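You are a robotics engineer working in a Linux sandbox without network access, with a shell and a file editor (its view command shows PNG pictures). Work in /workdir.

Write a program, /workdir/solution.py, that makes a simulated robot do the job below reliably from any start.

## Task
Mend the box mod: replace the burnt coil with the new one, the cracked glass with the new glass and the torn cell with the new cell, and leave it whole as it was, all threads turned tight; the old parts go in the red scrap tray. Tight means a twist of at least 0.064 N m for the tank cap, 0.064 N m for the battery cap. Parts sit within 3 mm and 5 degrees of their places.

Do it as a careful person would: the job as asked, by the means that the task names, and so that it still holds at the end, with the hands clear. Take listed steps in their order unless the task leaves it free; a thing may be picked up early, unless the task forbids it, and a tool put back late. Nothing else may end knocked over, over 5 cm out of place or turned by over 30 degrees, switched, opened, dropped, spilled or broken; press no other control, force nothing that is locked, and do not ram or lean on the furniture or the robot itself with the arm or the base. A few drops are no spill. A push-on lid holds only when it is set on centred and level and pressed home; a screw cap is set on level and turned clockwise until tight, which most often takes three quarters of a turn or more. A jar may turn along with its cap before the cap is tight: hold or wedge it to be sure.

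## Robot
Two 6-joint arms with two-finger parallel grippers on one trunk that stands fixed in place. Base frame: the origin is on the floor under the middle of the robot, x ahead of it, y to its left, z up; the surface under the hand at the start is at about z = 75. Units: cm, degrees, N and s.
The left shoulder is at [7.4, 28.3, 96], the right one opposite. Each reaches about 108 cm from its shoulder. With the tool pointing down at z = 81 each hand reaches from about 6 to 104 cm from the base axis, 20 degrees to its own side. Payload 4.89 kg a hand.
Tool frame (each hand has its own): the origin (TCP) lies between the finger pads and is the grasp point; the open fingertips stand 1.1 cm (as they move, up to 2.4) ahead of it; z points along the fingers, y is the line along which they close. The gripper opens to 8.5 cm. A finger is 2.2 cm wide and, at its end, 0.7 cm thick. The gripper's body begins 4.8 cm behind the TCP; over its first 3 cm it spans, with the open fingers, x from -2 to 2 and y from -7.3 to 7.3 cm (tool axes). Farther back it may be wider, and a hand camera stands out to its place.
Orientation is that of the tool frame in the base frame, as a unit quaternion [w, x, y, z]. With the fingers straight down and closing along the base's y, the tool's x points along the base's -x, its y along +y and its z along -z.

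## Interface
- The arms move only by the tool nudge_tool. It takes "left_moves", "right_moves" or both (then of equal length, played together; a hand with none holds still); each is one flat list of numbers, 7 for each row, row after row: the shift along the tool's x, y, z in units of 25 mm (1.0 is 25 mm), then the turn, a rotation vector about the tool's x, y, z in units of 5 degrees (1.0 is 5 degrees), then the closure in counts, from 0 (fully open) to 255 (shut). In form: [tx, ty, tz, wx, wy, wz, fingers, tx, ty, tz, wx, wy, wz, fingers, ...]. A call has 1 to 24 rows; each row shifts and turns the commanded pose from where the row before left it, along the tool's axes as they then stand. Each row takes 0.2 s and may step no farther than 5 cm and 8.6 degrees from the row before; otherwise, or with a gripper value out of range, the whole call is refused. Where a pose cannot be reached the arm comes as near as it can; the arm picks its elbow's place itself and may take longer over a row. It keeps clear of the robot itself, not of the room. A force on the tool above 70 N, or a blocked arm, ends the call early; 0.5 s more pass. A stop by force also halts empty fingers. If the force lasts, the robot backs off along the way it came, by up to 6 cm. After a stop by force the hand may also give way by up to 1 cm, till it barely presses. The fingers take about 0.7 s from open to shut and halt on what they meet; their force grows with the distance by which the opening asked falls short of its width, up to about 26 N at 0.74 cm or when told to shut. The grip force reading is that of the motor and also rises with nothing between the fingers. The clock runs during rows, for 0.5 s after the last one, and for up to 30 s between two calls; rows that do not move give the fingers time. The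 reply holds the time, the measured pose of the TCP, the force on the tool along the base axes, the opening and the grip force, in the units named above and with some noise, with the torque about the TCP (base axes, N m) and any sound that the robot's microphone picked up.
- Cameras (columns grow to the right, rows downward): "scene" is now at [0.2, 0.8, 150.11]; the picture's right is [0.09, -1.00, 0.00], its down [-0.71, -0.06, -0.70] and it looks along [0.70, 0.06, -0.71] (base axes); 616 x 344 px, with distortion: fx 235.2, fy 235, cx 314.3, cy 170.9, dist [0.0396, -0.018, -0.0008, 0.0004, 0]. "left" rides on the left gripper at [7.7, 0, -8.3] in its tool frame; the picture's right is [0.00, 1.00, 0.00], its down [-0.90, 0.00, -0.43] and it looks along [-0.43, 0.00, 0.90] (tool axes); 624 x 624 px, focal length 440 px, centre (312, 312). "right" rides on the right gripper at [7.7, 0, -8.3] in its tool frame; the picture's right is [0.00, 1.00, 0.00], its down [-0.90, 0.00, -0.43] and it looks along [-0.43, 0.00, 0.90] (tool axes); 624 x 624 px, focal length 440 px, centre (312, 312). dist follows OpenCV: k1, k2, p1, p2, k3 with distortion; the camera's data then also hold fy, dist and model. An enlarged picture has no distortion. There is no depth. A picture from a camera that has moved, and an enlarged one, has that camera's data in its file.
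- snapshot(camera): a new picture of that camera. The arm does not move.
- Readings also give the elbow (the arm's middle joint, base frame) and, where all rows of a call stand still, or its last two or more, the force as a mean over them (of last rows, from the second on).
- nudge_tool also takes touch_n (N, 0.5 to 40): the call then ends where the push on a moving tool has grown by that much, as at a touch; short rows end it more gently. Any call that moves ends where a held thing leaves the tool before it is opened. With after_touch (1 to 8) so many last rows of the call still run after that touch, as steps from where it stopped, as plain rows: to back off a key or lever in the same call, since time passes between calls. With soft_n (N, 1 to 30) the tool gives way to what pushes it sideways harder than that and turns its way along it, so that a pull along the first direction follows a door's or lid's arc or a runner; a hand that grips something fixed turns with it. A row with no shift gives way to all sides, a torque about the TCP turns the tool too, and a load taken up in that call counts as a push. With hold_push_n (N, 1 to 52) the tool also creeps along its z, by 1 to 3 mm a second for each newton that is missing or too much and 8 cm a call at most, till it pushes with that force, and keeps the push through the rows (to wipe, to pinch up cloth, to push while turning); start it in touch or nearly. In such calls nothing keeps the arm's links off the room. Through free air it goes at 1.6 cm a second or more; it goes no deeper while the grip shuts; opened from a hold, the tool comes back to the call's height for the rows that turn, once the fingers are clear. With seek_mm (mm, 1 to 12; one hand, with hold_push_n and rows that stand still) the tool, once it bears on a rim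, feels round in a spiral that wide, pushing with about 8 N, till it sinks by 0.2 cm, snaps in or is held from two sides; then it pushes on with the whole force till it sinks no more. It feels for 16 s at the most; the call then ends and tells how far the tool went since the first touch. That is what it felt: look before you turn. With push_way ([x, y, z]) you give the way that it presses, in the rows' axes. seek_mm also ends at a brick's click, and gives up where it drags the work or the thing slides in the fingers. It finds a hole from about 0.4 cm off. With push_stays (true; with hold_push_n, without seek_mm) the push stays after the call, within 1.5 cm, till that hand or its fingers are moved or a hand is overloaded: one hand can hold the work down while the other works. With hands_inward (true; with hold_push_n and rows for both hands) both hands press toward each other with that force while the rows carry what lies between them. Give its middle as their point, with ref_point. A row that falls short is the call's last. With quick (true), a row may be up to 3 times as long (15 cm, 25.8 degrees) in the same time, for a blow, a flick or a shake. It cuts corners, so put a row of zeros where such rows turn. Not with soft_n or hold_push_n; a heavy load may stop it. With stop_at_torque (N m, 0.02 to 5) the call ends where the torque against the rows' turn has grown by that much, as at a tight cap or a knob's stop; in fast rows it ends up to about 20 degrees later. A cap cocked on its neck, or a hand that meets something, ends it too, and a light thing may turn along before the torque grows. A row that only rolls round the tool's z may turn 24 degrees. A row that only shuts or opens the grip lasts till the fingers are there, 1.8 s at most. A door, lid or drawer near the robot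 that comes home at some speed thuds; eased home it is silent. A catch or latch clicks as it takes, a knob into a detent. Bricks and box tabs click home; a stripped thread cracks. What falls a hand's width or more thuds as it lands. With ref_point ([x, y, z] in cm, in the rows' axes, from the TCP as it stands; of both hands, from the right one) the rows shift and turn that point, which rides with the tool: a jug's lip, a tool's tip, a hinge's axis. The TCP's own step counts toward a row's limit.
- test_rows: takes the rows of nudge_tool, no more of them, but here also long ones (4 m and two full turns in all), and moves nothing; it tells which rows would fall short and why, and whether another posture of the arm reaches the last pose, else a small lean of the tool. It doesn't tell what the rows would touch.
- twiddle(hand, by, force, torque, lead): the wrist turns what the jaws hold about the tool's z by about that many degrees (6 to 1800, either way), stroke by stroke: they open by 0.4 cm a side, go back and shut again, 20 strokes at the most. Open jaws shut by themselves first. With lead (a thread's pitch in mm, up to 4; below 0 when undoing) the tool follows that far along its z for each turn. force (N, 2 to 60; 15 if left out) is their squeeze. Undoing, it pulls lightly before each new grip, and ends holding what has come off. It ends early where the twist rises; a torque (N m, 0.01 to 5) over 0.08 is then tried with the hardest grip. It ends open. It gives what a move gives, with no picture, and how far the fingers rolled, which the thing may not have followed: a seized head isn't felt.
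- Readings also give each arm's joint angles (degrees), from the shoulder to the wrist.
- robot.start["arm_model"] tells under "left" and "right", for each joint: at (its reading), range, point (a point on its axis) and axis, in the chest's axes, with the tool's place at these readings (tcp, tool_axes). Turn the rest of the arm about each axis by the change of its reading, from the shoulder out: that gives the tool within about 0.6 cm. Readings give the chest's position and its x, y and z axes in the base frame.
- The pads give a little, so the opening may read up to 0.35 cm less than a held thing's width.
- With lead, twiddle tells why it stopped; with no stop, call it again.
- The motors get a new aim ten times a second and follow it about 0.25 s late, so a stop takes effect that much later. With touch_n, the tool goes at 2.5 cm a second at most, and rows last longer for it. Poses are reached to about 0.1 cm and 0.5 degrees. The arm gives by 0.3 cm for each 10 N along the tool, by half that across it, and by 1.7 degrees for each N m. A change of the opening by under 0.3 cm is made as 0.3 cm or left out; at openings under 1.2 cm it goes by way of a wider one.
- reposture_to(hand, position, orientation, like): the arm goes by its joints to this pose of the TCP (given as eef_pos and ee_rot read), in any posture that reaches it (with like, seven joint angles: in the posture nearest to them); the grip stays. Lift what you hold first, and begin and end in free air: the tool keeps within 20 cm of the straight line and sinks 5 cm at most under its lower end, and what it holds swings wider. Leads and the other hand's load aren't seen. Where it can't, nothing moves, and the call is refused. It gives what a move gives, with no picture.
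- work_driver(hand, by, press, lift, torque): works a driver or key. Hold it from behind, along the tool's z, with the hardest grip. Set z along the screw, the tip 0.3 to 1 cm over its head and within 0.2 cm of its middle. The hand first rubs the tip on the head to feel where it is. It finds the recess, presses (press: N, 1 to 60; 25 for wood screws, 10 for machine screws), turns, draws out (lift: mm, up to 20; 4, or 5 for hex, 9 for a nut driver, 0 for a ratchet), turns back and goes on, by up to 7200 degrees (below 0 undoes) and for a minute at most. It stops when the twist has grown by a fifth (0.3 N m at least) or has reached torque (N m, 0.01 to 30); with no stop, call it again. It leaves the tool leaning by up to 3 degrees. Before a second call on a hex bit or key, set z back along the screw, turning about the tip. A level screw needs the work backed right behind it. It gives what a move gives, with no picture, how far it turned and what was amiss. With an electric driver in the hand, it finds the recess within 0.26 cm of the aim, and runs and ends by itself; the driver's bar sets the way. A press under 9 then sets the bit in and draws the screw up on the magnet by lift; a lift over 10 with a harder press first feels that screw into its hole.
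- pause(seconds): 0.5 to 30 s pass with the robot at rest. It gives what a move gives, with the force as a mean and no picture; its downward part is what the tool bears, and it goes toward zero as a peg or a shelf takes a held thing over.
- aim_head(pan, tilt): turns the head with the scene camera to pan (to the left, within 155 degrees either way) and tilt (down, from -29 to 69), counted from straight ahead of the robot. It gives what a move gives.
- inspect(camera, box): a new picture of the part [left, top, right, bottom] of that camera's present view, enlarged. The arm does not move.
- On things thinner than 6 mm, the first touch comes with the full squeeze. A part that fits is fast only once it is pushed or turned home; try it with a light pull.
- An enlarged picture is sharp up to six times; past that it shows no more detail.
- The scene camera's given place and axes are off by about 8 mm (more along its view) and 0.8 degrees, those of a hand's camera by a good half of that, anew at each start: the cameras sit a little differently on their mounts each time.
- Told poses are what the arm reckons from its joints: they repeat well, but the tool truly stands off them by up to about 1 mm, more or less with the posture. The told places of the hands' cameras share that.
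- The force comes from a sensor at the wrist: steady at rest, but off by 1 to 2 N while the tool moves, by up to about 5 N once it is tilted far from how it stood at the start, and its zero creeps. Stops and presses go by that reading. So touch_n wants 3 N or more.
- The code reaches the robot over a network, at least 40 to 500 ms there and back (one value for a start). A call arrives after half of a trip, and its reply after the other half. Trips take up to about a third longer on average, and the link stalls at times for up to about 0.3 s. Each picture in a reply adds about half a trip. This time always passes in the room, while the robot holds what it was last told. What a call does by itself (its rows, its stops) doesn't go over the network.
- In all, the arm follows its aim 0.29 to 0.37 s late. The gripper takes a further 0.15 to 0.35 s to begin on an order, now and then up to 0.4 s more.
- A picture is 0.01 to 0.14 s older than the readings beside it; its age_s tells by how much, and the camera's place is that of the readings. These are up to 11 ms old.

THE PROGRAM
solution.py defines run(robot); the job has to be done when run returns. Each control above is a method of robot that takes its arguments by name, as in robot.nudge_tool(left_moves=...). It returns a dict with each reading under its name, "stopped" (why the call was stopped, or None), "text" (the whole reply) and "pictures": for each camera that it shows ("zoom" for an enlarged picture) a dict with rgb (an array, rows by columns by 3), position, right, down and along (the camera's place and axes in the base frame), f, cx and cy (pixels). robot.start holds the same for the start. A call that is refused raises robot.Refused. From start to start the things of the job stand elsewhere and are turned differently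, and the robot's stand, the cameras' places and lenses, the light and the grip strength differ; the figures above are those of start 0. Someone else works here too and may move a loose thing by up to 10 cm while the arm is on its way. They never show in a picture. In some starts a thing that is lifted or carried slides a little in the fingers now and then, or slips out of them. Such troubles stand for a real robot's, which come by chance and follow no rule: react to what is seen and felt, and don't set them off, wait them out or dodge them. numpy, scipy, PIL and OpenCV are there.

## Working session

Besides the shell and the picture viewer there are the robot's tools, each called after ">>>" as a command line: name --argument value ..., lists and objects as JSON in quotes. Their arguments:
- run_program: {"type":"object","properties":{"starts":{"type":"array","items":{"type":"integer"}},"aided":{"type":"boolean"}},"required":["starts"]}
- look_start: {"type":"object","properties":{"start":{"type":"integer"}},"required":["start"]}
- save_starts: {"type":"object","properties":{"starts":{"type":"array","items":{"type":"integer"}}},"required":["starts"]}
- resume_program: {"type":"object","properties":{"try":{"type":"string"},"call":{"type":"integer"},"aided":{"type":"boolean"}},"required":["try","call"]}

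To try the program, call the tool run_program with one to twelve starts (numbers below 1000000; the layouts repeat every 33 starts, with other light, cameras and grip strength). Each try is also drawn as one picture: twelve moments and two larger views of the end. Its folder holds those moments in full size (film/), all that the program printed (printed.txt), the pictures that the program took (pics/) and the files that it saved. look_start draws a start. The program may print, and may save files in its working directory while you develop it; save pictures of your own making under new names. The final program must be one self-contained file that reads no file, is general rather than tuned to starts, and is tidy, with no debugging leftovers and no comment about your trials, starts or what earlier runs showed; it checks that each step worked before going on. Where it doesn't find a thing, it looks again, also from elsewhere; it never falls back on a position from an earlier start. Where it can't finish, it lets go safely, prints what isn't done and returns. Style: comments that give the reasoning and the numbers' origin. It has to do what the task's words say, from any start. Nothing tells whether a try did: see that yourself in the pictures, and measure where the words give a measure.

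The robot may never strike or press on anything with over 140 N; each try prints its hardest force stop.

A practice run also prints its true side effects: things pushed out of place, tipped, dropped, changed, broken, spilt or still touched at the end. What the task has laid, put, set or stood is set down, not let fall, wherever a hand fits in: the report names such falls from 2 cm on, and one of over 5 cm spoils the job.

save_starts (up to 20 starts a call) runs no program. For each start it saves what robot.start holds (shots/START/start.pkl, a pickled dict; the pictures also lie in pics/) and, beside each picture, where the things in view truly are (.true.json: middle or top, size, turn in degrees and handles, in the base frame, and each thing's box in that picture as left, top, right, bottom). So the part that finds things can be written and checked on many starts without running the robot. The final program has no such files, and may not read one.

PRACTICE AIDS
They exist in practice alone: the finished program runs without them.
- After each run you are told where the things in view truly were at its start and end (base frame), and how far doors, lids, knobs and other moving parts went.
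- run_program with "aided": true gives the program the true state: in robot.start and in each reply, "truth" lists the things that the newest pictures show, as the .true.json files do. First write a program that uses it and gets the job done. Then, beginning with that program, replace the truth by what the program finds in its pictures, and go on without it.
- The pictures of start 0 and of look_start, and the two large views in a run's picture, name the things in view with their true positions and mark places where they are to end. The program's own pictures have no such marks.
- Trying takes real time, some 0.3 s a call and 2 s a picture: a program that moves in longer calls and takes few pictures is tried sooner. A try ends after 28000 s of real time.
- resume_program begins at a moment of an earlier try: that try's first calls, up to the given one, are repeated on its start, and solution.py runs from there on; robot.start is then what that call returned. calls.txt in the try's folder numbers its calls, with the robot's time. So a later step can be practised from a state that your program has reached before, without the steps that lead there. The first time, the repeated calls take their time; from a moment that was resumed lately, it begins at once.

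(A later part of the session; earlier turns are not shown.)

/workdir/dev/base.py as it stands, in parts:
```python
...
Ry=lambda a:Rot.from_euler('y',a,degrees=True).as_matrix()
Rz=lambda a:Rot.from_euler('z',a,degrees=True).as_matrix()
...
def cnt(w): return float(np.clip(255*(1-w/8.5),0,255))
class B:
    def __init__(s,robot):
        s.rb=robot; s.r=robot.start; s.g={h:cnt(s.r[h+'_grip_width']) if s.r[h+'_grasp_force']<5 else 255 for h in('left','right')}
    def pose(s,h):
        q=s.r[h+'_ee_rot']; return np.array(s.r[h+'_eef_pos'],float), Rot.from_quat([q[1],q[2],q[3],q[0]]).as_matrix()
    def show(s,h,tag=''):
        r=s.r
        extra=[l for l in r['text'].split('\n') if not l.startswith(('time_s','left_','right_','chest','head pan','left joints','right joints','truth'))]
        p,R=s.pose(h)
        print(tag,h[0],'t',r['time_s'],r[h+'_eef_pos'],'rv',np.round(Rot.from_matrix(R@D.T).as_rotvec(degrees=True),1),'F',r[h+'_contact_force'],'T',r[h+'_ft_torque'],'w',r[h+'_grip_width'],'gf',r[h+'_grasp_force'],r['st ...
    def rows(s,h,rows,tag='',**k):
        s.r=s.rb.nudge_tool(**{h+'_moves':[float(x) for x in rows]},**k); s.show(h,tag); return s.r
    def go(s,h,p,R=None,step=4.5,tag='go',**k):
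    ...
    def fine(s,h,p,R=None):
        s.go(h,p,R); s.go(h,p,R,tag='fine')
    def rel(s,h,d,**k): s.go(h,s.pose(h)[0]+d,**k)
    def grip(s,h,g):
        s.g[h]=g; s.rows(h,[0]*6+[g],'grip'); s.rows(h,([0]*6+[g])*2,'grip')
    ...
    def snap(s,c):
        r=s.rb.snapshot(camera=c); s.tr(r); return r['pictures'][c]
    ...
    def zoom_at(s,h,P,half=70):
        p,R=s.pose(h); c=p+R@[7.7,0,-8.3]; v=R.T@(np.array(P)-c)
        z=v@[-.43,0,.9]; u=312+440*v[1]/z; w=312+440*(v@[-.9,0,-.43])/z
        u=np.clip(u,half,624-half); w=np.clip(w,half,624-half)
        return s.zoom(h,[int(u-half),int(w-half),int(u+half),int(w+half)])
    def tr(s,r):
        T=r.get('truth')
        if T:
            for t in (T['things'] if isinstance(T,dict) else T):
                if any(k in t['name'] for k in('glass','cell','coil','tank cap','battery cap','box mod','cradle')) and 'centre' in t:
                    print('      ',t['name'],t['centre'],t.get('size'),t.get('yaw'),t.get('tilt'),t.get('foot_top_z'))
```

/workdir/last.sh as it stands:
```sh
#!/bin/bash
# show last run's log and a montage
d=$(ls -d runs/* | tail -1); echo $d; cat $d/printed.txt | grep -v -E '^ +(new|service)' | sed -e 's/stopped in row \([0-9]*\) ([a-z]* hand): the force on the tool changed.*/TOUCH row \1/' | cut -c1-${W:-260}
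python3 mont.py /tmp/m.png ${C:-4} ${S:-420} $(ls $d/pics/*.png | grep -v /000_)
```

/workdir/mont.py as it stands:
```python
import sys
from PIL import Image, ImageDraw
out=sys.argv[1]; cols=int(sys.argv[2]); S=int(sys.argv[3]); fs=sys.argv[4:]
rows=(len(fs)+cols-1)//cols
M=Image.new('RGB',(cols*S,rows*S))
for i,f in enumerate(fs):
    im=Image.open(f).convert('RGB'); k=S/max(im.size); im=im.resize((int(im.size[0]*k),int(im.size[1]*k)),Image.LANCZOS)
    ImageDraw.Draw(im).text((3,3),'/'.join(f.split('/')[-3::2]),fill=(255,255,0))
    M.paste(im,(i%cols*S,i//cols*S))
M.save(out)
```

View /tmp/m.png

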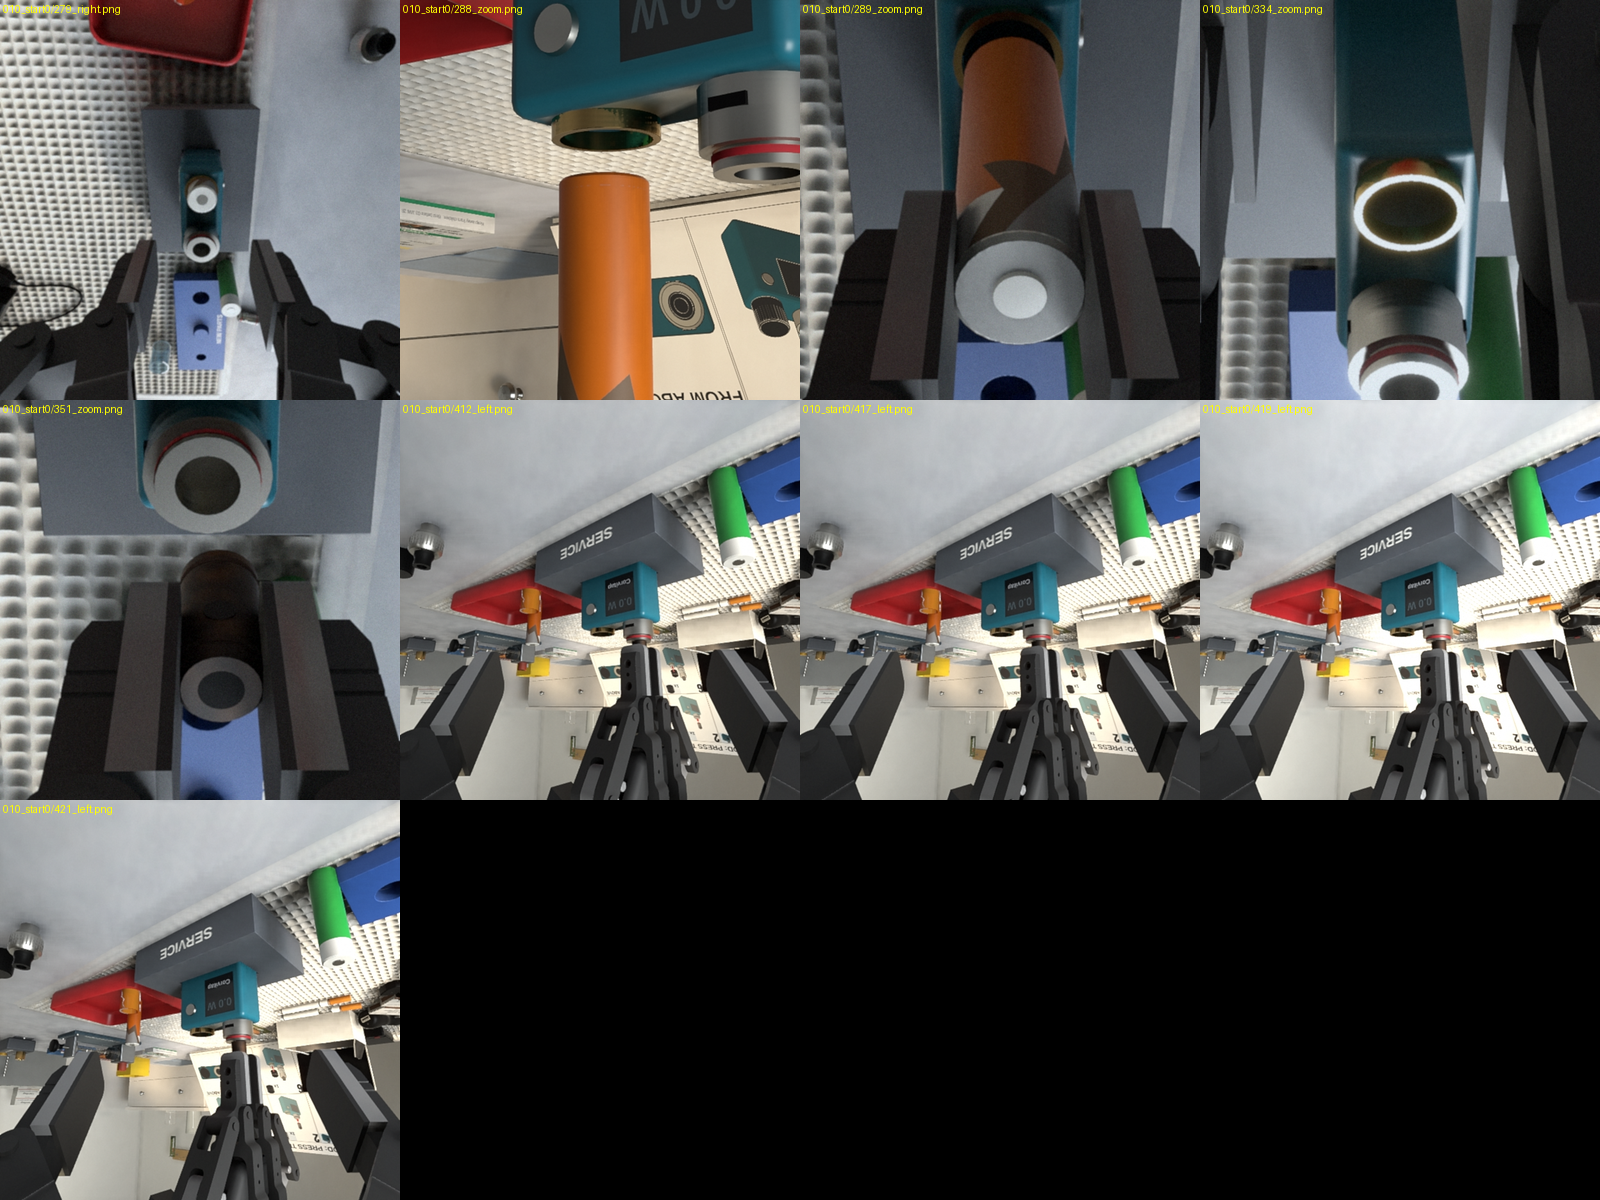

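```bash
cd /workdir && cat > dev/e6.py <<'E'
def run(robot):
    b=B(robot); R='right'; L='left'
    T=np.array([74.8,4.7,0]); Z=np.array([0,0,1.]); C=np.array([74.8,0.9,0]); X=np.array([1.,0,0])
    show=b.show; q=lambda *a:None
    Q=Rz(90)@D
    def exact(p,Q=Q,h=R):
        b.show=q
        b.go(h,p,Q)
        for i in range(4):
            if np.linalg.norm((b.pose(h)[0]-p)[:2])<0.025: break
            b.go(h,p+Z*0.2*(i%2==0))
        b.show=show
    b.show=q
    b.go(R,T+Z*93); b.go(R,[76,-17.1,93]); b.go(R,[76,-17.1,81]); b.go(R,[76,-17.1,78],step=0.15,touch_n=3); b.grip(R,cnt(2.4)); b.go(R,[76,-17.1,93])
    b.go(R,[60,-10,90],Rz(90)@Ry(-50)@D)
    # lean pick, camera on the upper side
    a=np.array([np.cos(np.radians(-19)),np.sin(np.radians(-19)),0]); th=np.radians(50)
    z=-Z*np.cos(th)-a*np.sin(th); x=-a*np.cos(th)+Z*np.sin(th); y=np.cross(z,x); G=np.c_[x,y,z]
    c=np.array([69.0,21.4,75.6]); corner=c+a*0.6-Z*0.48
    p=corner-G@[-1.1,0,2.4]
    b.go(L,[62,22,95],D); b.grip(L,cnt(2.4)); b.go(L,p+Z*6,G); b.show=show
    b.zoom_at(L,c,70)
    b.fine(L,p+Z*1,G); b.go(L,p,G,step=0.15,touch_n=4); b.zoom_at(R,c+Z*4,110)
    b.grip(L,255); b.zoom_at(L,c,70); b.zoom_at(R,c,50)
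    b.rel(L,Z*10)
    W=Rot.from_rotvec(np.cross(a,Z)*np.pi/2).as_matrix(); W=Rz(19)@W
    off=G.T@(c-p); G2=W@G; s=np.array([62,12,76.3])
    b.go(L,s+Z*8-G2@off,G2); b.snap(L)
    b.go(L,s+Z*1-G2@off,G2); b.go(L,s-Z*0.6-G2@off,G2,step=0.12,touch_n=3); b.snap(R); b.zoom_at(R,s,50)
    b.grip(L,cnt(2.6)); b.rel(L,-G2[:,2]*2+Z*3); b.snap(L); b.show=q; b.go(L,[60,25,95]); b.go(L,[60,22,92],Rz(-40)@Ry(-45)@D)
    r=robot.snapshot(camera='left'); T_=r['truth']; T_=T_['things'] if isinstance(T_,dict) else T_
    s=[np.array(t['centre']) for t in T_ if t['name']=='new coil'][0]
    b.go(R,s+Z*8,Q); b.zoom_at(R,s,52); exact(s+Z*2.5); b.grip(R,255); b.show=q
    b.go(R,s+Z*15); b.go(R,T+Z*92); b.zoom_at(R,T+Z*89,80)
    exact(T+Z*88.9+X*0.15)
    b.rows(R,[0,0,0,0,0,0,255]*3,'seek',hold_push_n=8,seek_mm=3)
    b.snap(L)
    for i in range(12):
        b.rows(R,[0,0,0.04,0,0,0,255]+[0,0,0,0,0,0,255]*2,'press')
        if b.r['right_contact_force'][2]>28: break
    b.snap(L)
E
cat dev/base.py dev/e6.py > solution.py; tail -1 runs/010_start0/calls.txt
```

```text
382 604.3 s nudge_tool
```

>>> resume_program --try "010_start0" --call 382 --aided true

```text
start 0: the program ran to its end; ended at 693 s after 64 calls; force stops 0; side effects: coil new is still touched; picture: runs/011_start0/film.png
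truly, at the start (base frame, cm): new glass middle [80.0, 26.9, 76.7], turned -86.0 degrees; new cell middle [72.1, 13.6, 78.5], turned 78.0 degrees; new coil middle [69.0, 21.4, 75.6], turned -19.0 degrees; tank cap middle [74.8, 4.7, 88.0], turned -90.0 degrees; battery cap middle [74.8, 0.9, 84.5], turned -90.0 degrees; cracked glass middle [74.8, 4.7, 85.9], turned -90.0 degrees; scrap tray top [76.2, -14.7, 75.7], turned -99.0 degrees; red scrap tray middle [76.2, -14.7, 76.5], turned -99.0 degrees; box mod middle [74.8, 2.8, 80.5], turned -90.0 degrees; service cradle middle [74.8, 2.8, 77.0], turned -90.0 degrees; new parts holder middle [74.8, 22.0, 76.3], turned -90.0 degrees; puff tester's pump knob middle [87.1, -44.0, 78.2], slid to -0.0 (shut 0.0, open 7.8); 12 V socket switch middle [96.4, 46.2, 80.7], turned to -12.0 degrees (shut -12.0, open 12.0)
truly, at the end (base frame, cm): new glass middle [80.0, 26.9, 76.7], turned -86.0 degrees; new cell middle [72.1, 13.6, 78.5], turned 78.0 degrees; new coil middle [74.9, 4.7, 85.3], turned -171.0 degrees; tank cap middle [62.1, -8.0, 76.9], turned 179.0 degrees; battery cap middle [62.0, -14.9, 76.1], turned -178.0 degrees; burnt coil middle [76.1, -17.1, 77.0], turned -89.0 degrees; cracked glass middle [76.0, -12.0, 77.1], turned -90.0 degrees; torn cell middle [78.6, -14.5, 78.9], turned -91.0 degrees; scrap tray top [76.2, -14.7, 75.7], turned -99.0 degrees; box mod middle [74.8, 2.8, 80.5], turned -90.0 degrees; service cradle middle [74.8, 2.8, 77.0], turned -90.0 degrees; new parts holder middle [74.8, 22.0, 76.3], turned -90.0 degrees; red scrap tray middle [76.2, -14.7, 76.5], turned -99.0 degrees; assembled e-cigarette's atomiser middle [97.7, 6.0, 75.8], turned 178.0 degrees; assembled e-cigarette's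 battery middle [97.6, 2.1, 75.8], turned 178.0 degrees; assembled e-cigarette's cartridge middle [97.8, 7.8, 75.8], turned 178.0 degrees
truly, parts that move: puff tester's pump knob slides from 0 (shut) to 78 (open) mm: -0 at the start, -0 to -0 on the way, -0 at the end; 12 V socket switch turns from -12 (shut) to 12 (open) degrees: -12 at the start, -12 to -12 on the way, -12 at the end; blister cover turns from 0 (shut) to 120 (open) degrees: -0 at the start, -0 to -0 on the way, -0 at the end
.0 0 [75.7, 78.3]
       cracked glass [76.0, -12.0, 77.1] [2.5, 2.5, 2.8] -90.0 0 [75.7, 78.5]
       torn cell [78.6, -14.5, 78.9] [1.8, 1.8, 6.5] -91.0 0 [75.7, 82.2]
       box mod [74.8, 2.8, 80.5] [6.8, 3.0, 8.8] -90.0 0 [76.1, 84.9]
       service cradle [74.8, 2.8, 77.0] [13.0, 9.0, 3.4] -90.0 0 [75.3, 78.7]
press r t 676.6 [74.88, 4.6, 88.02] rv [ 0.4  0.3 89.7] F [0.2, -0.7, 3.1] T [0.13, 0.09, 0.0] w 1.18 gf 26.0 None []
press r t 678.0 [74.9, 4.61, 88.01] rv [ 0.4  0.3 89.7] F [-0.1, -0.4, 5.5] T [0.05, 0.12, -0.01] w 1.18 gf 25.7 None []
press r t 679.5 [74.9, 4.62, 88.01] rv [ 0.4  0.1 89.7] F [0.0, -0.7, 7.0] T [0.05, 0.16, 0.0] w 1.18 gf 25.7 None []
press r t 681.0 [74.9, 4.62, 88.0] rv [ 0.4  0.1 89.7] F [-0.8, -0.8, 8.6] T [0.03, 0.1, -0.01] w 1.18 gf 25.6 None []
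press r t 682.5 [74.9, 4.63, 87.99] rv [ 0.4  0.1 89.7] F [-0.9, -1.2, 10.5] T [0.05, 0.14, 0.0] w 1.18 gf 25.5 None []
press r t 683.9 [74.91, 4.64, 87.99] rv [ 0.4  0.1 89.7] F [-1.6, -1.5, 12.3] T [0.06, 0.12, -0.01] w 1.18 gf 26.1 None []
press r t 685.4 [74.92, 4.67, 87.95] rv [ 0.4  0.1 89.7] F [-1.4, -1.1, 13.5] T [0.05, 0.19, 0.0] w 1.18 gf 25.4 None []
press r t 686.9 [74.92, 4.65, 87.93] rv [ 0.5  0.  89.7] F [-1.8, 0.2, 13.5] T [0.08, 0.17, 0.0] w 1.18 gf 25.8 None []
press r t 688.3 [74.9, 4.66, 87.82] rv [ 0.4  0.1 89.7] F [-1.6, -1.1, 14.7] T [0.03, 0.21, 0.0] w 1.18 gf 26.1 None []
press r t 689.8 [74.9, 4.65, 87.76] rv [ 0.5  0.  89.7] F [-2.3, -0.3, 14.5] T [0.11, 0.16, 0.01] w 1.18 gf 25.5 None []
press r t 691.2 [74.91, 4.67, 87.67] rv [ 0.4  0.1 89.7] F [-2.1, -2.0, 14.9] T [0.1, 0.17, 0.01] w 1.15 gf 25.7 None []
press r t 692.7 [74.9, 4.64, 87.55] rv [ 0.4 -0.1 89.7] F [-2.5, -0.3, 15.5] T [0.13, 0.14, 0.0] w 1.15 gf 25.2 None []
       new glass [80.0, 26.9, 76.7] [2.5, 2.5, 2.8] -86.0 0 [75.3, 78.1]
       new cell [72.1, 13.6, 78.5] [1.8, 1.8, 6.5] 78.0 0 [75.3, 81.8]
       new coil [74.9, 4.7, 85.3] [1.2, 1.2, 2.6] -171.0 1 [84.0, 86.6]
       tank cap [62.1, -8.0, 76.9] [2.5, 2.5, 3.8] 179.0 0 [75.0, 78.8]
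       battery cap [62.0, -14.9, 76.1] [2.7, 2.7, 2.3] -178.0 0 [75.0, 77.3]
       burnt coil [76.1, -17.1, 77.0] [1.2, 1.2, 2.6] -89.0 0 [75.7, 78.3]
       cracked glass [76.0, -12.0, 77.1] [2.5, 2.5, 2.8] -90.0 0 [75.7, 78.5]
       torn cell [78.6, -14.5, 78.9] [1.8, 1.8, 6.5] -91.0 0 [75.7, 82.2]
       box mod [74.8, 2.8, 80.5] [6.8, 3.0, 8.8] -90.0 0 [76.1, 84.9]
       service cradle [74.8, 2.8, 77.0] [13.0, 9.0, 3.4] -90.0 0 [75.3, 78.7]
```

```bash
cd /workdir && sed -i "s/grep -v -E '^ +(new|service)'/grep -v -E '^ +(service)'/" last.sh; W=420 C=4 S=400 ./last.sh | grep -v -E 'tank cap|battery cap|cracked|torn|burnt|new glass|new cell|box mod'
```

```text
runs/011_start0
go l t 628.1 [70.6, 20.9, 78.5] rv [  8.2  49.7 -17.3] F [-2.2, 2.2, -0.9] T [-0.18, -0.07, 0.22] w 2.44 gf 0.2 None []
fine l t 629.1 [70.59, 20.79, 78.5] rv [  8.4  49.5 -17.8] F [-2.3, 2.2, -1.0] T [-0.16, -0.07, 0.2] w 2.44 gf 0.1 None []
go l t 631.7 [70.7, 20.9, 77.69] rv [  8.6  49.5 -17.9] F [-2.4, 2.3, -0.5] T [-0.17, -0.1, 0.22] w 2.44 gf 0.1 TOUCH row 7
grip l t 633.5 [70.71, 20.89, 77.69] rv [  8.4  49.5 -17.8] F [-2.0, 2.2, -0.5] T [-0.19, -0.1, 0.24] w 1.18 gf 26.1 None []
grip l t 634.8 [70.71, 20.89, 77.69] rv [  8.4  49.5 -17.8] F [-1.9, 2.3, -0.6] T [-0.19, -0.08, 0.25] w 1.18 gf 26.3 None []
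go l t 637.0 [70.64, 20.97, 87.7] rv [  8.4  49.5 -17.8] F [-2.1, 2.5, -1.3] T [-0.18, -0.05, 0.23] w 1.18 gf 25.9 None []
go l t 640.3 [60.16, 11.96, 86.08] rv [ -0.1 -40.2   0.1] F [-0.4, -0.4, 0.1] T [0.03, 0.0, 0.03] w 1.18 gf 26.1 None []
       new coil [62.2, 11.9, 84.2] [1.2, 1.2, 2.6] -177.0 2 [82.9, 85.6]
go l t 641.9 [60.04, 11.94, 78.94] rv [ -0.1 -39.9   0. ] F [-0.8, -0.4, 0.1] T [0.02, -0.05, 0.03] w 1.18 gf 25.7 None []
go l t 644.8 [60.06, 12.02, 78.1] rv [ -0.1 -39.9   0. ] F [-0.2, -0.5, 0.8] T [0.04, 0.02, 0.05] w 1.18 gf 25.6 TOUCH row 11
       new coil [62.1, 12.0, 76.3] [1.2, 1.2, 2.6] -176.0 1 [75.0, 77.6]
grip l t 646.9 [60.06, 12.02, 78.1] rv [ -0.1 -39.9   0. ] F [-0.3, -0.4, 0.2] T [0.03, 0.01, 0.05] w 2.55 gf 0.1 None []
grip l t 648.2 [60.06, 12.02, 78.1] rv [ -0.1 -39.9   0. ] F [-0.4, -0.5, 0.4] T [0.04, 0.01, 0.05] w 2.55 gf 0.0 None []
go l t 649.5 [58.82, 12.02, 82.61] rv [ -0.1 -39.9   0. ] F [-0.6, -0.6, -0.2] T [0.07, -0.06, 0.05] w 2.55 gf 0.0 None []
       new coil [62.1, 12.0, 76.3] [1.2, 1.2, 2.6] -176.0 0 [75.0, 77.6]
grip r t 660.7 [62.08, 12.0, 79.02] rv [ 0.   0.  90.2] F [0.4, -1.0, 0.7] T [0.13, 0.06, -0.01] w 1.18 gf 25.7 None []
grip r t 662.0 [62.08, 12.0, 79.02] rv [ 0.   0.  90.2] F [0.4, -0.8, 0.4] T [0.12, 0.06, -0.01] w 1.18 gf 25.7 None []
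seek r t 674.8 [74.88, 4.6, 88.03] rv [ 0.4  0.3 89.7] F [0.3, -0.1, 1.9] T [0.12, 0.12, 0.0] w 1.18 gf 25.6 stopped in row 3 (right hand): it sank and bears again, or is held from two sides; the commanded pose is now the measured one ['the right tool went since the first touch: [-0.05, -0.07, -0.81]', 'stopped in row 3 (right hand): it sank and bears again, or is held from two sides; the commanded pose is now the me
       new coil [74.9, 4.6, 85.3] [1.2, 1.2, 2.6] -175.0 2 [84.0, 86.7]
press r t 676.6 [74.88, 4.6, 88.02] rv [ 0.4  0.3 89.7] F [0.2, -0.7, 3.1] T [0.13, 0.09, 0.0] w 1.18 gf 26.0 None []
press r t 678.0 [74.9, 4.61, 88.01] rv [ 0.4  0.3 89.7] F [-0.1, -0.4, 5.5] T [0.05, 0.12, -0.01] w 1.18 gf 25.7 None []
press r t 679.5 [74.9, 4.62, 88.01] rv [ 0.4  0.1 89.7] F [0.0, -0.7, 7.0] T [0.05, 0.16, 0.0] w 1.18 gf 25.7 None []
press r t 681.0 [74.9, 4.62, 88.0] rv [ 0.4  0.1 89.7] F [-0.8, -0.8, 8.6] T [0.03, 0.1, -0.01] w 1.18 gf 25.6 None []
press r t 682.5 [74.9, 4.63, 87.99] rv [ 0.4  0.1 89.7] F [-0.9, -1.2, 10.5] T [0.05, 0.14, 0.0] w 1.18 gf 25.5 None []
press r t 683.9 [74.91, 4.64, 87.99] rv [ 0.4  0.1 89.7] F [-1.6, -1.5, 12.3] T [0.06, 0.12, -0.01] w 1.18 gf 26.1 None []
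press r t 685.4 [74.92, 4.67, 87.95] rv [ 0.4  0.1 89.7] F [-1.4, -1.1, 13.5] T [0.05, 0.19, 0.0] w 1.18 gf 25.4 None []
press r t 686.9 [74.92, 4.65, 87.93] rv [ 0.5  0.  89.7] F [-1.8, 0.2, 13.5] T [0.08, 0.17, 0.0] w 1.18 gf 25.8 None []
press r t 688.3 [74.9, 4.66, 87.82] rv [ 0.4  0.1 89.7] F [-1.6, -1.1, 14.7] T [0.03, 0.21, 0.0] w 1.18 gf 26.1 None []
press r t 689.8 [74.9, 4.65, 87.76] rv [ 0.5  0.  89.7] F [-2.3, -0.3, 14.5] T [0.11, 0.16, 0.01] w 1.18 gf 25.5 None []
press r t 691.2 [74.91, 4.67, 87.67] rv [ 0.4  0.1 89.7] F [-2.1, -2.0, 14.9] T [0.1, 0.17, 0.01] w 1.15 gf 25.7 None []
press r t 692.7 [74.9, 4.64, 87.55] rv [ 0.4 -0.1 89.7] F [-2.5, -0.3, 15.5] T [0.13, 0.14, 0.0] w 1.15 gf 25.2 None []
       new coil [74.9, 4.7, 85.3] [1.2, 1.2, 2.6] -171.0 1 [84.0, 86.6]
```

View /tmp/m.png

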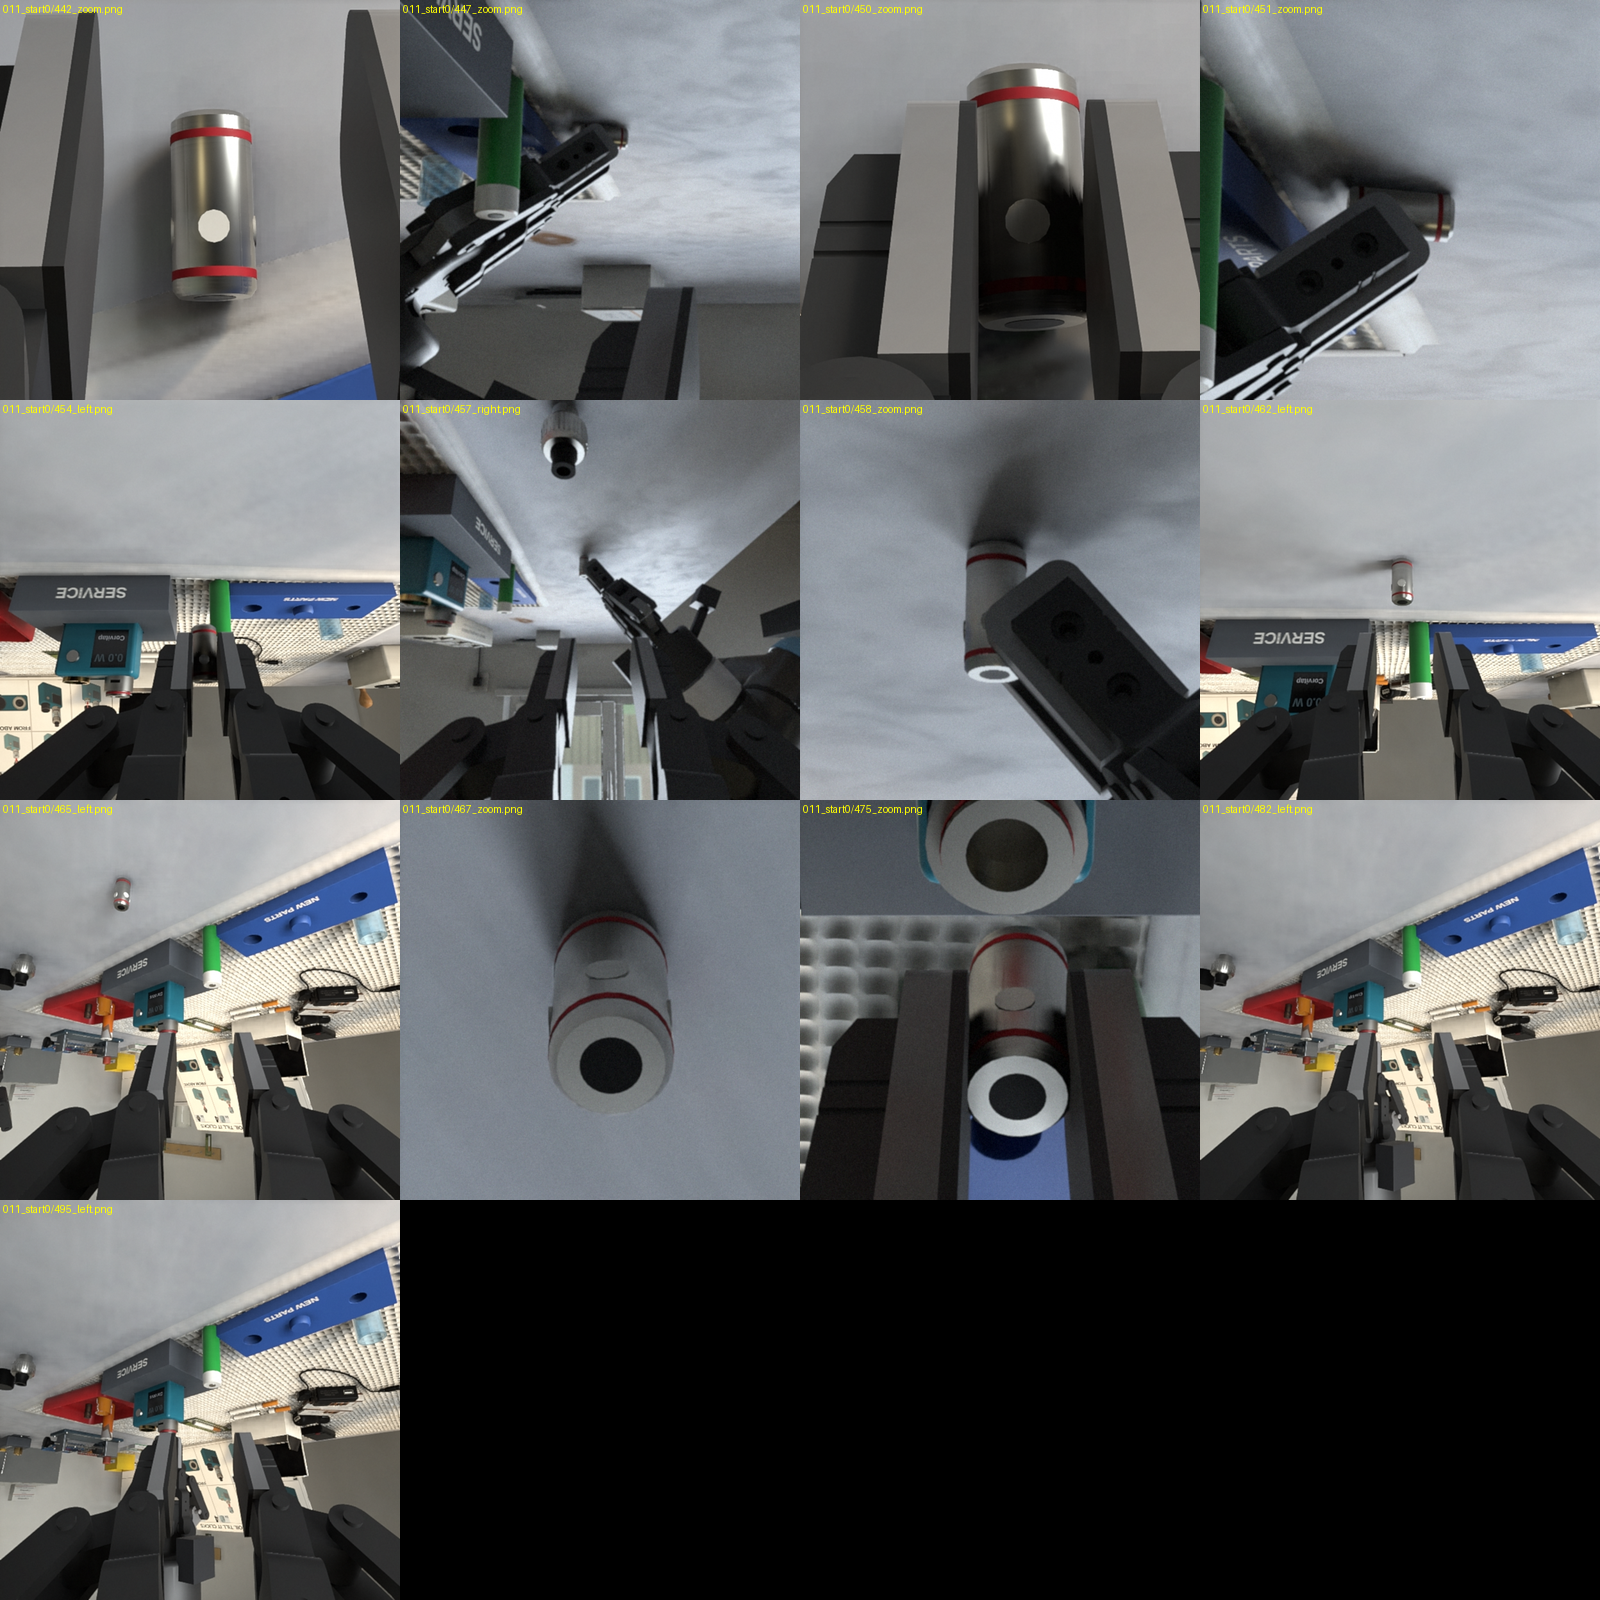

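```bash
cd /workdir && python3 - <<'E'
s=open('dev/base.py').read()
s=s.replace("""        extra=[l for l in r['text'].split('\\n') if not l.startswith(('time_s',""","""        extra=[l for l in r['text'].split('\\n') if not l.startswith(('stopped','time_s',""")
s=s.replace("r['stopped'],extra)","(r['stopped'] or '')[:90],extra)")
s=s.replace("if any(k in t['name'] for k in('glass','cell','coil','tank cap','battery cap','box mod','cradle')) and","if any(k in t['name'] for k in s.watch) and")
s=s.replace("class B:\n","class B:\n    watch=()\n")
s+='''    def exact(s,h,p,Q):
        show=s.show; s.show=lambda *a:None; p=np.array(p,float)
        s.go(h,p,Q)
        for i in range(4):
            if np.linalg.norm((s.pose(h)[0]-p)[:2])<0.025: break
            s.go(h,p+np.array([0,0,.2])*(i%2==0))
        s.show=show
'''
open('dev/base.py','w').write(s)
E
cat > dev/e7.py <<'E'
def run(robot):
    b=B(robot); R='right'; L='left'
    T=np.array([74.8,4.7,0]); Z=np.array([0,0,1.]); C=np.array([74.8,0.9,0]); X=np.array([1.,0,0])
    show=b.show; q=lambda *a:None
    Q=Rz(90)@D; b.watch=('new coil',)
    b.show=q
    b.grip(R,cnt(2.4)); b.go(R,T+Z*90,Q); b.grip(R,255); b.exact(R,T+Z*89.6,Q)
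    b.go(L,[60,22,92],D); b.grip(L,255)
    for a in (0,30,50):
        G=Ry(a)@D; p=np.array([60,22,75])-G@[-1.1*(a>0),0,2.4]
        b.go(L,p+Z*1,G); b.show=show; b.go(L,p-Z*.6,G,step=.1,touch_n=3); print('expected',p); b.show=q; b.rel(L,Z*5)
    b.grip(L,0); b.go(L,[64,20,92],Rz(-50)@Ry(-45)@D)
    b.show=show
    b.go(R,T+Z*88.5,step=0.1,touch_n=4)
    for i in range(14):
        b.rows(R,[0,0,0.05,0,0,0,255]+[0,0,0,0,0,0,255]*2,'press')
        if b.r['right_contact_force'][2]>40 or 'heard' in b.r['text']: break
    b.snap(L); b.show=q
    b.go(R,T+Z*93); b.zoom_at(L,T+Z*85,50)
    # glass: left hand brings it
    b.go(R,[62,-20,95],D)
    b.grip(L,cnt(3.8)); b.go(L,[80,26.9,88],D); b.zoom_at(L,[80,26.9,76.7],52); b.exact(L,[80,26.9,79.2],D); b.grip(L,cnt(2.3)); b.show=q
    b.go(L,[80,26.9,93]); Q=Rz(-90)@D; b.go(L,T+Z*93,Q); b.zoom_at(L,T+Z*90,100); b.go(R,[62,-10,92],Rz(50)@Ry(-45)@D); b.watch=('new glass',)
    for o in (0.3,0.2,0.1,0.05,-0.1,-0.2,0):
        b.exact(L,T+Z*89.2+X*o,Q); b.show=show
        p=b.pose(L)[0]
        b.go(L,[p[0],p[1],88.0],step=0.1,touch_n=4,tag='probe %.2f'%o); b.show=q
        p=b.pose(L)[0]; b.go(L,[p[0],p[1],89.2],step=1)
    b.exact(L,T+Z*89.2+X*.15,Q); b.show=show
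    b.rows(L,[0,0,0,0,0,0,b.g[L]]*3,'seek',hold_push_n=6,seek_mm=3); b.snap(R)
    b.grip(L,cnt(3.6)); b.go(L,T+Z*94); b.zoom_at(L,T+Z*87,60); b.snap(R)
E
cat dev/base.py dev/e7.py > solution.py; tail -1 runs/011_start0/calls.txt
```

```text
446 693.0 s snapshot
```

>>> resume_program --try "011_start0" --call 446 --aided true

```text
start 0: the program ran to its end; ended at 858 s after 100 calls; force stops 0; side effects: none; picture: runs/012_start0/film.png
truly, at the start (base frame, cm): new glass middle [80.0, 26.9, 76.7], turned -86.0 degrees; new cell middle [72.1, 13.6, 78.5], turned 78.0 degrees; new coil middle [69.0, 21.4, 75.6], turned -19.0 degrees; tank cap middle [74.8, 4.7, 88.0], turned -90.0 degrees; battery cap middle [74.8, 0.9, 84.5], turned -90.0 degrees; cracked glass middle [74.8, 4.7, 85.9], turned -90.0 degrees; scrap tray top [76.2, -14.7, 75.7], turned -99.0 degrees; red scrap tray middle [76.2, -14.7, 76.5], turned -99.0 degrees; box mod middle [74.8, 2.8, 80.5], turned -90.0 degrees; service cradle middle [74.8, 2.8, 77.0], turned -90.0 degrees; new parts holder middle [74.8, 22.0, 76.3], turned -90.0 degrees; puff tester's pump knob middle [87.1, -44.0, 78.2], slid to -0.0 (shut 0.0, open 7.8); 12 V socket switch middle [96.4, 46.2, 80.7], turned to -12.0 degrees (shut -12.0, open 12.0)
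truly, at the end (base frame, cm): new glass middle [74.8, 4.8, 85.9], turned -167.0 degrees; new cell middle [72.1, 13.6, 78.5], turned 78.0 degrees; new coil middle [74.8, 4.7, 85.2], turned -170.0 degrees; tank cap middle [62.1, -8.0, 76.9], turned 179.0 degrees; battery cap middle [62.0, -14.9, 76.1], turned -178.0 degrees; burnt coil middle [76.1, -17.1, 77.0], turned -89.0 degrees; cracked glass middle [76.0, -12.0, 77.1], turned -90.0 degrees; torn cell middle [78.6, -14.5, 78.9], turned -91.0 degrees; scrap tray top [76.2, -14.7, 75.7], turned -99.0 degrees; box mod middle [74.8, 2.8, 80.5], turned -90.0 degrees; service cradle middle [74.8, 2.8, 77.0], turned -90.0 degrees; red scrap tray middle [76.2, -14.7, 76.5], turned -99.0 degrees; new parts holder middle [74.8, 22.0, 76.3], turned -90.0 degrees; assembled e-cigarette's atomiser middle [97.7, 6.0, 75.8], turned 178.0 degrees; assembled e-cigarette's battery middle [97.6, 2.1, 75.8], turned 178.0 degrees; assembled e-cigarette's cartridge middle [97.8, 7.8, 75.8], turned 178.0 degrees
truly, parts that move: puff tester's pump knob slides from 0 (shut) to 78 (open) mm: -0 at the start, -0 to -0 on the way, -0 at the end; 12 V socket switch turns from -12 (shut) to 12 (open) degrees: -12 at the start, -12 to -12 on the way, -12 at the end; blister cover turns from 0 (shut) to 120 (open) degrees: -0 at the start, -0 to -0 on the way, -0 at the end
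7 [74.86, 4.75, 88.97] rv [-0.5 -0.3 89.7] F [-1.5, -2.5, 14.6] T [0.12, 0.19, 0.01] w 0.0 gf 16.0  []
press r t 752.2 [74.85, 4.73, 88.89] rv [-0.5 -0.3 89.7] F [-2.4, -2.1, 14.8] T [0.02, 0.18, 0.0] w 0.0 gf 16.1  ['heard: snap']
       new coil [74.9, 4.7, 85.2] [1.2, 1.2, 2.6] -171.0 1 [83.9, 86.5]
probe 0.30 l t 783.5 [75.15, 4.71, 88.84] rv [  0.1   0.  -89.7] F [-0.4, -0.1, 0.5] T [-0.02, 0.0, 0.02] w 2.48 gf 17.2 stopped in row 9 (left hand): the force on the tool changed by as much as was asked; the c []
probe 0.20 l t 791.4 [75.01, 4.7, 88.85] rv [  0.1  -0.  -90.2] F [-0.4, -0.1, 0.6] T [0.0, -0.03, 0.02] w 2.48 gf 17.6 stopped in row 9 (left hand): the force on the tool changed by as much as was asked; the c []
probe 0.10 l t 799.8 [74.93, 4.79, 88.83] rv [  0.1  -0.  -90.2] F [-0.5, -0.3, 0.1] T [0.03, -0.04, 0.02] w 2.48 gf 17.5 stopped in row 6 (left hand): the force on the tool changed by as much as was asked; the c []
probe 0.05 l t 805.1 [74.85, 4.67, 88.44] rv [ -0.3   0.  -89.8] F [-0.2, -0.1, 0.5] T [-0.02, 0.0, 0.03] w 2.48 gf 17.3 stopped in row 12 (left hand): the force on the tool changed by as much as was asked; the  []
probe -0.10 l t 809.6 [74.67, 4.65, 88.85] rv [  0.    0.3 -89.8] F [-0.3, 0.2, 0.6] T [-0.02, -0.02, 0.02] w 2.48 gf 17.3 stopped in row 8 (left hand): the force on the tool changed by as much as was asked; the c []
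probe -0.20 l t 818.3 [74.67, 4.68, 88.82] rv [  0.1  -0.3 -90.2] F [-0.8, -0.2, 0.8] T [0.02, -0.08, 0.03] w 2.48 gf 17.1 stopped in row 8 (left hand): the force on the tool changed by as much as was asked; the c []
probe 0.00 l t 827.3 [74.81, 4.67, 88.43] rv [  0.1  -0.3 -90.2] F [-0.5, -0.3, 0.9] T [0.01, -0.05, 0.01] w 2.48 gf 17.1 stopped in row 14 (left hand): the force on the tool changed by as much as was asked; the  []
seek l t 852.1 [74.87, 4.75, 88.24] rv [ -0.5   0.8 -89.2] F [-1.1, -1.6, 5.2] T [0.0, -0.11, 0.01] w 2.44 gf 16.2  ['the left tool went since the first touch: [-0.09, 0.01, -0.59]']
       new glass [74.8, 4.8, 85.9] [2.5, 2.5, 2.8] -167.0 0 [84.5, 87.3]
grip l t 854.4 [74.86, 4.72, 88.24] rv [ -0.3   0.8 -89.2] F [-0.7, -0.3, -0.1] T [0.03, -0.09, 0.01] w 3.55 gf 0.0  []
grip l t 855.7 [74.86, 4.72, 88.24] rv [ -0.3   0.8 -89.2] F [-0.6, -0.2, 0.0] T [0.01, -0.08, 0.02] w 3.55 gf 0.1  []
go l t 857.0 [74.79, 4.83, 93.68] rv [ -0.3   0.8 -89.8] F [-0.9, 0.0, -0.2] T [-0.02, -0.11, 0.01] w 3.55 gf 0.0  []
       new glass [74.8, 4.8, 85.9] [2.5, 2.5, 2.8] -167.0 0 [84.5, 87.3]
```

```bash
cd /workdir && W=320 C=4 S=400 ./last.sh >/dev/null;  python3 mont.py /tmp/m.png 4 400 $(ls runs/012_start0/pics/*zoom.png)
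```

```text
(no output)
```

View /tmp/m.png

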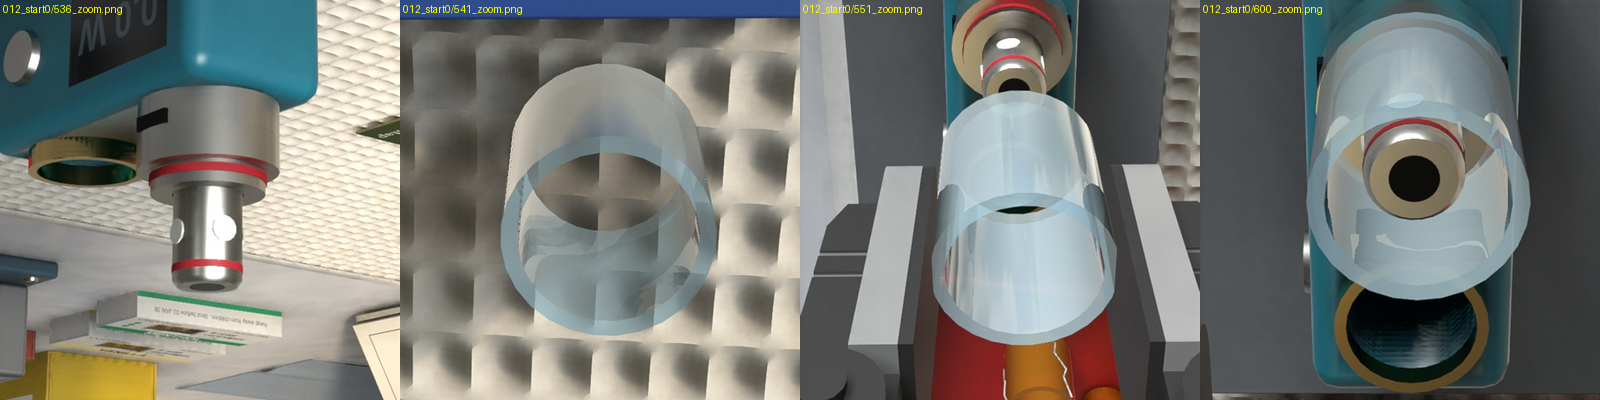

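```bash
cd /workdir && head -20 runs/012_start0/printed.txt | cut -c1-130
cat > dev/e8.py <<'E'
def run(robot):
    b=B(robot); R='right'; L='left'
    T=np.array([74.8,4.7,0]); Z=np.array([0,0,1.]); C=np.array([74.8,0.9,0]); X=np.array([1.,0,0])
    show=b.show; q=lambda *a:None
    Q=Rz(90)@D; b.watch=('tank cap',)
    b.show=q
    b.go(L,[64,22,95],Rz(-50)@Ry(-45)@D);b.grip(L,0); b.go(L,[66,18,90],Rz(-55)@Ry(-45)@D)
    b.grip(R,cnt(3.8)); b.go(R,[62.1,-8,90],Q); b.zoom_at(R,[62.1,-8,77],52); b.exact(R,[62.1,-8,78.7],Q); b.grip(R,255)
    b.go(R,[62.1,-8,93]); Q=Rz(150)@D; b.go(R,T+Z*93,Q); b.zoom_at(R,T+Z*90,110); b.exact(R,T+Z*91.5,Q); b.show=show
    b.go(R,T+Z*89.5,step=0.1,touch_n=3); b.zoom_at(L,T+Z*87,50); b.snap(L)
    tot=0
    for k in range(8):
        for j in range(4 if k<4 else 8):
            d=36 if k<4 else 18
            b.rows(R,[0,0,0.15/2.5*d/360/3,0,0,d/15,255]*3+[0,0,0,0,0,0,255]*2,'turn %d'%(tot+d)); tot+=d
            if b.r['right_ft_torque'][2]>0.08: b.snap(L); b.zoom_at(L,T+Z*87,50); return
        b.snap(L); b.show=q; z=b.pose(R)[0][2]
        b.grip(R,cnt(3.3)); b.exact(R,T+Z*z,Q); b.grip(R,255); b.show=show
E
cat dev/base.py dev/e8.py > solution.py; tail -1 runs/012_start0/calls.txt
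```

```text
go l t 716.5 [59.95, 21.95, 77.42] rv [-0.3  0.1  0.3] F [-0.1, -0.1, 0.7] T [-0.05, -0.02, 0.02] w 0.0 gf 21.4 stopped in row 13 
expected [60.  22.  77.4]
go l t 722.8 [60.28, 21.99, 77.64] rv [-0.1 30.1 -0.2] F [-0.8, 0.9, 0.1] T [-0.11, -0.06, 0.11] w 0.0 gf 20.5 stopped in row 13 (
expected [60.24737206 22.         77.62846097]
go l t 729.0 [61.18, 21.99, 77.37] rv [-0.1 50.1  0.2] F [-1.6, 1.8, -0.5] T [-0.17, 0.01, 0.27] w 0.0 gf 20.7 stopped in row 14 (
expected [61.13144029 22.         77.38533915]
go r t 740.3 [74.82, 4.72, 89.01] rv [-0.4 -0.1 89.7] F [0.5, -1.3, 0.7] T [0.17, 0.09, 0.01] w 0.0 gf 21.3 stopped in row 11 (rig
press r t 741.8 [74.82, 4.72, 89.0] rv [-0.4 -0.1 89.7] F [0.7, -1.2, 2.2] T [0.19, 0.11, 0.01] w 0.0 gf 16.1  []
press r t 743.3 [74.82, 4.73, 89.0] rv [-0.5 -0.1 89.7] F [0.7, -1.0, 4.0] T [0.14, 0.14, 0.01] w 0.0 gf 16.6  []
press r t 744.8 [74.83, 4.73, 88.99] rv [-0.5 -0.1 89.7] F [0.0, -1.6, 7.8] T [0.16, 0.15, 0.0] w 0.0 gf 15.9  []
press r t 746.2 [74.84, 4.74, 88.98] rv [-0.5 -0.1 89.7] F [-0.5, -1.8, 9.3] T [0.14, 0.15, 0.01] w 0.0 gf 16.3  []
press r t 747.7 [74.84, 4.74, 88.98] rv [-0.5 -0.3 89.7] F [-0.8, -2.1, 11.1] T [0.13, 0.17, 0.01] w 0.0 gf 16.3  []
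press r t 749.2 [74.85, 4.75, 88.97] rv [-0.5 -0.3 89.7] F [-1.2, -2.1, 13.0] T [0.1, 0.19, 0.01] w 0.0 gf 16.2  []
press r t 750.7 [74.86, 4.75, 88.97] rv [-0.5 -0.3 89.7] F [-1.5, -2.5, 14.6] T [0.12, 0.19, 0.01] w 0.0 gf 16.0  []
press r t 752.2 [74.85, 4.73, 88.89] rv [-0.5 -0.3 89.7] F [-2.4, -2.1, 14.8] T [0.02, 0.18, 0.0] w 0.0 gf 16.1  ['heard: snap']
       new coil [74.9, 4.7, 85.2] [1.2, 1.2, 2.6] -171.0 1 [83.9, 86.5]
probe 0.30 l t 783.5 [75.15, 4.71, 88.84] rv [  0.1   0.  -89.7] F [-0.4, -0.1, 0.5] T [-0.02, 0.0, 0.02] w 2.48 gf 17.2 stopped i
probe 0.20 l t 791.4 [75.01, 4.7, 88.85] rv [  0.1  -0.  -90.2] F [-0.4, -0.1, 0.6] T [0.0, -0.03, 0.02] w 2.48 gf 17.6 stopped in
probe 0.10 l t 799.8 [74.93, 4.79, 88.83] rv [  0.1  -0.  -90.2] F [-0.5, -0.3, 0.1] T [0.03, -0.04, 0.02] w 2.48 gf 17.5 stopped 
probe 0.05 l t 805.1 [74.85, 4.67, 88.44] rv [ -0.3   0.  -89.8] F [-0.2, -0.1, 0.5] T [-0.02, 0.0, 0.03] w 2.48 gf 17.3 stopped i
546 857.6 s snapshot
```

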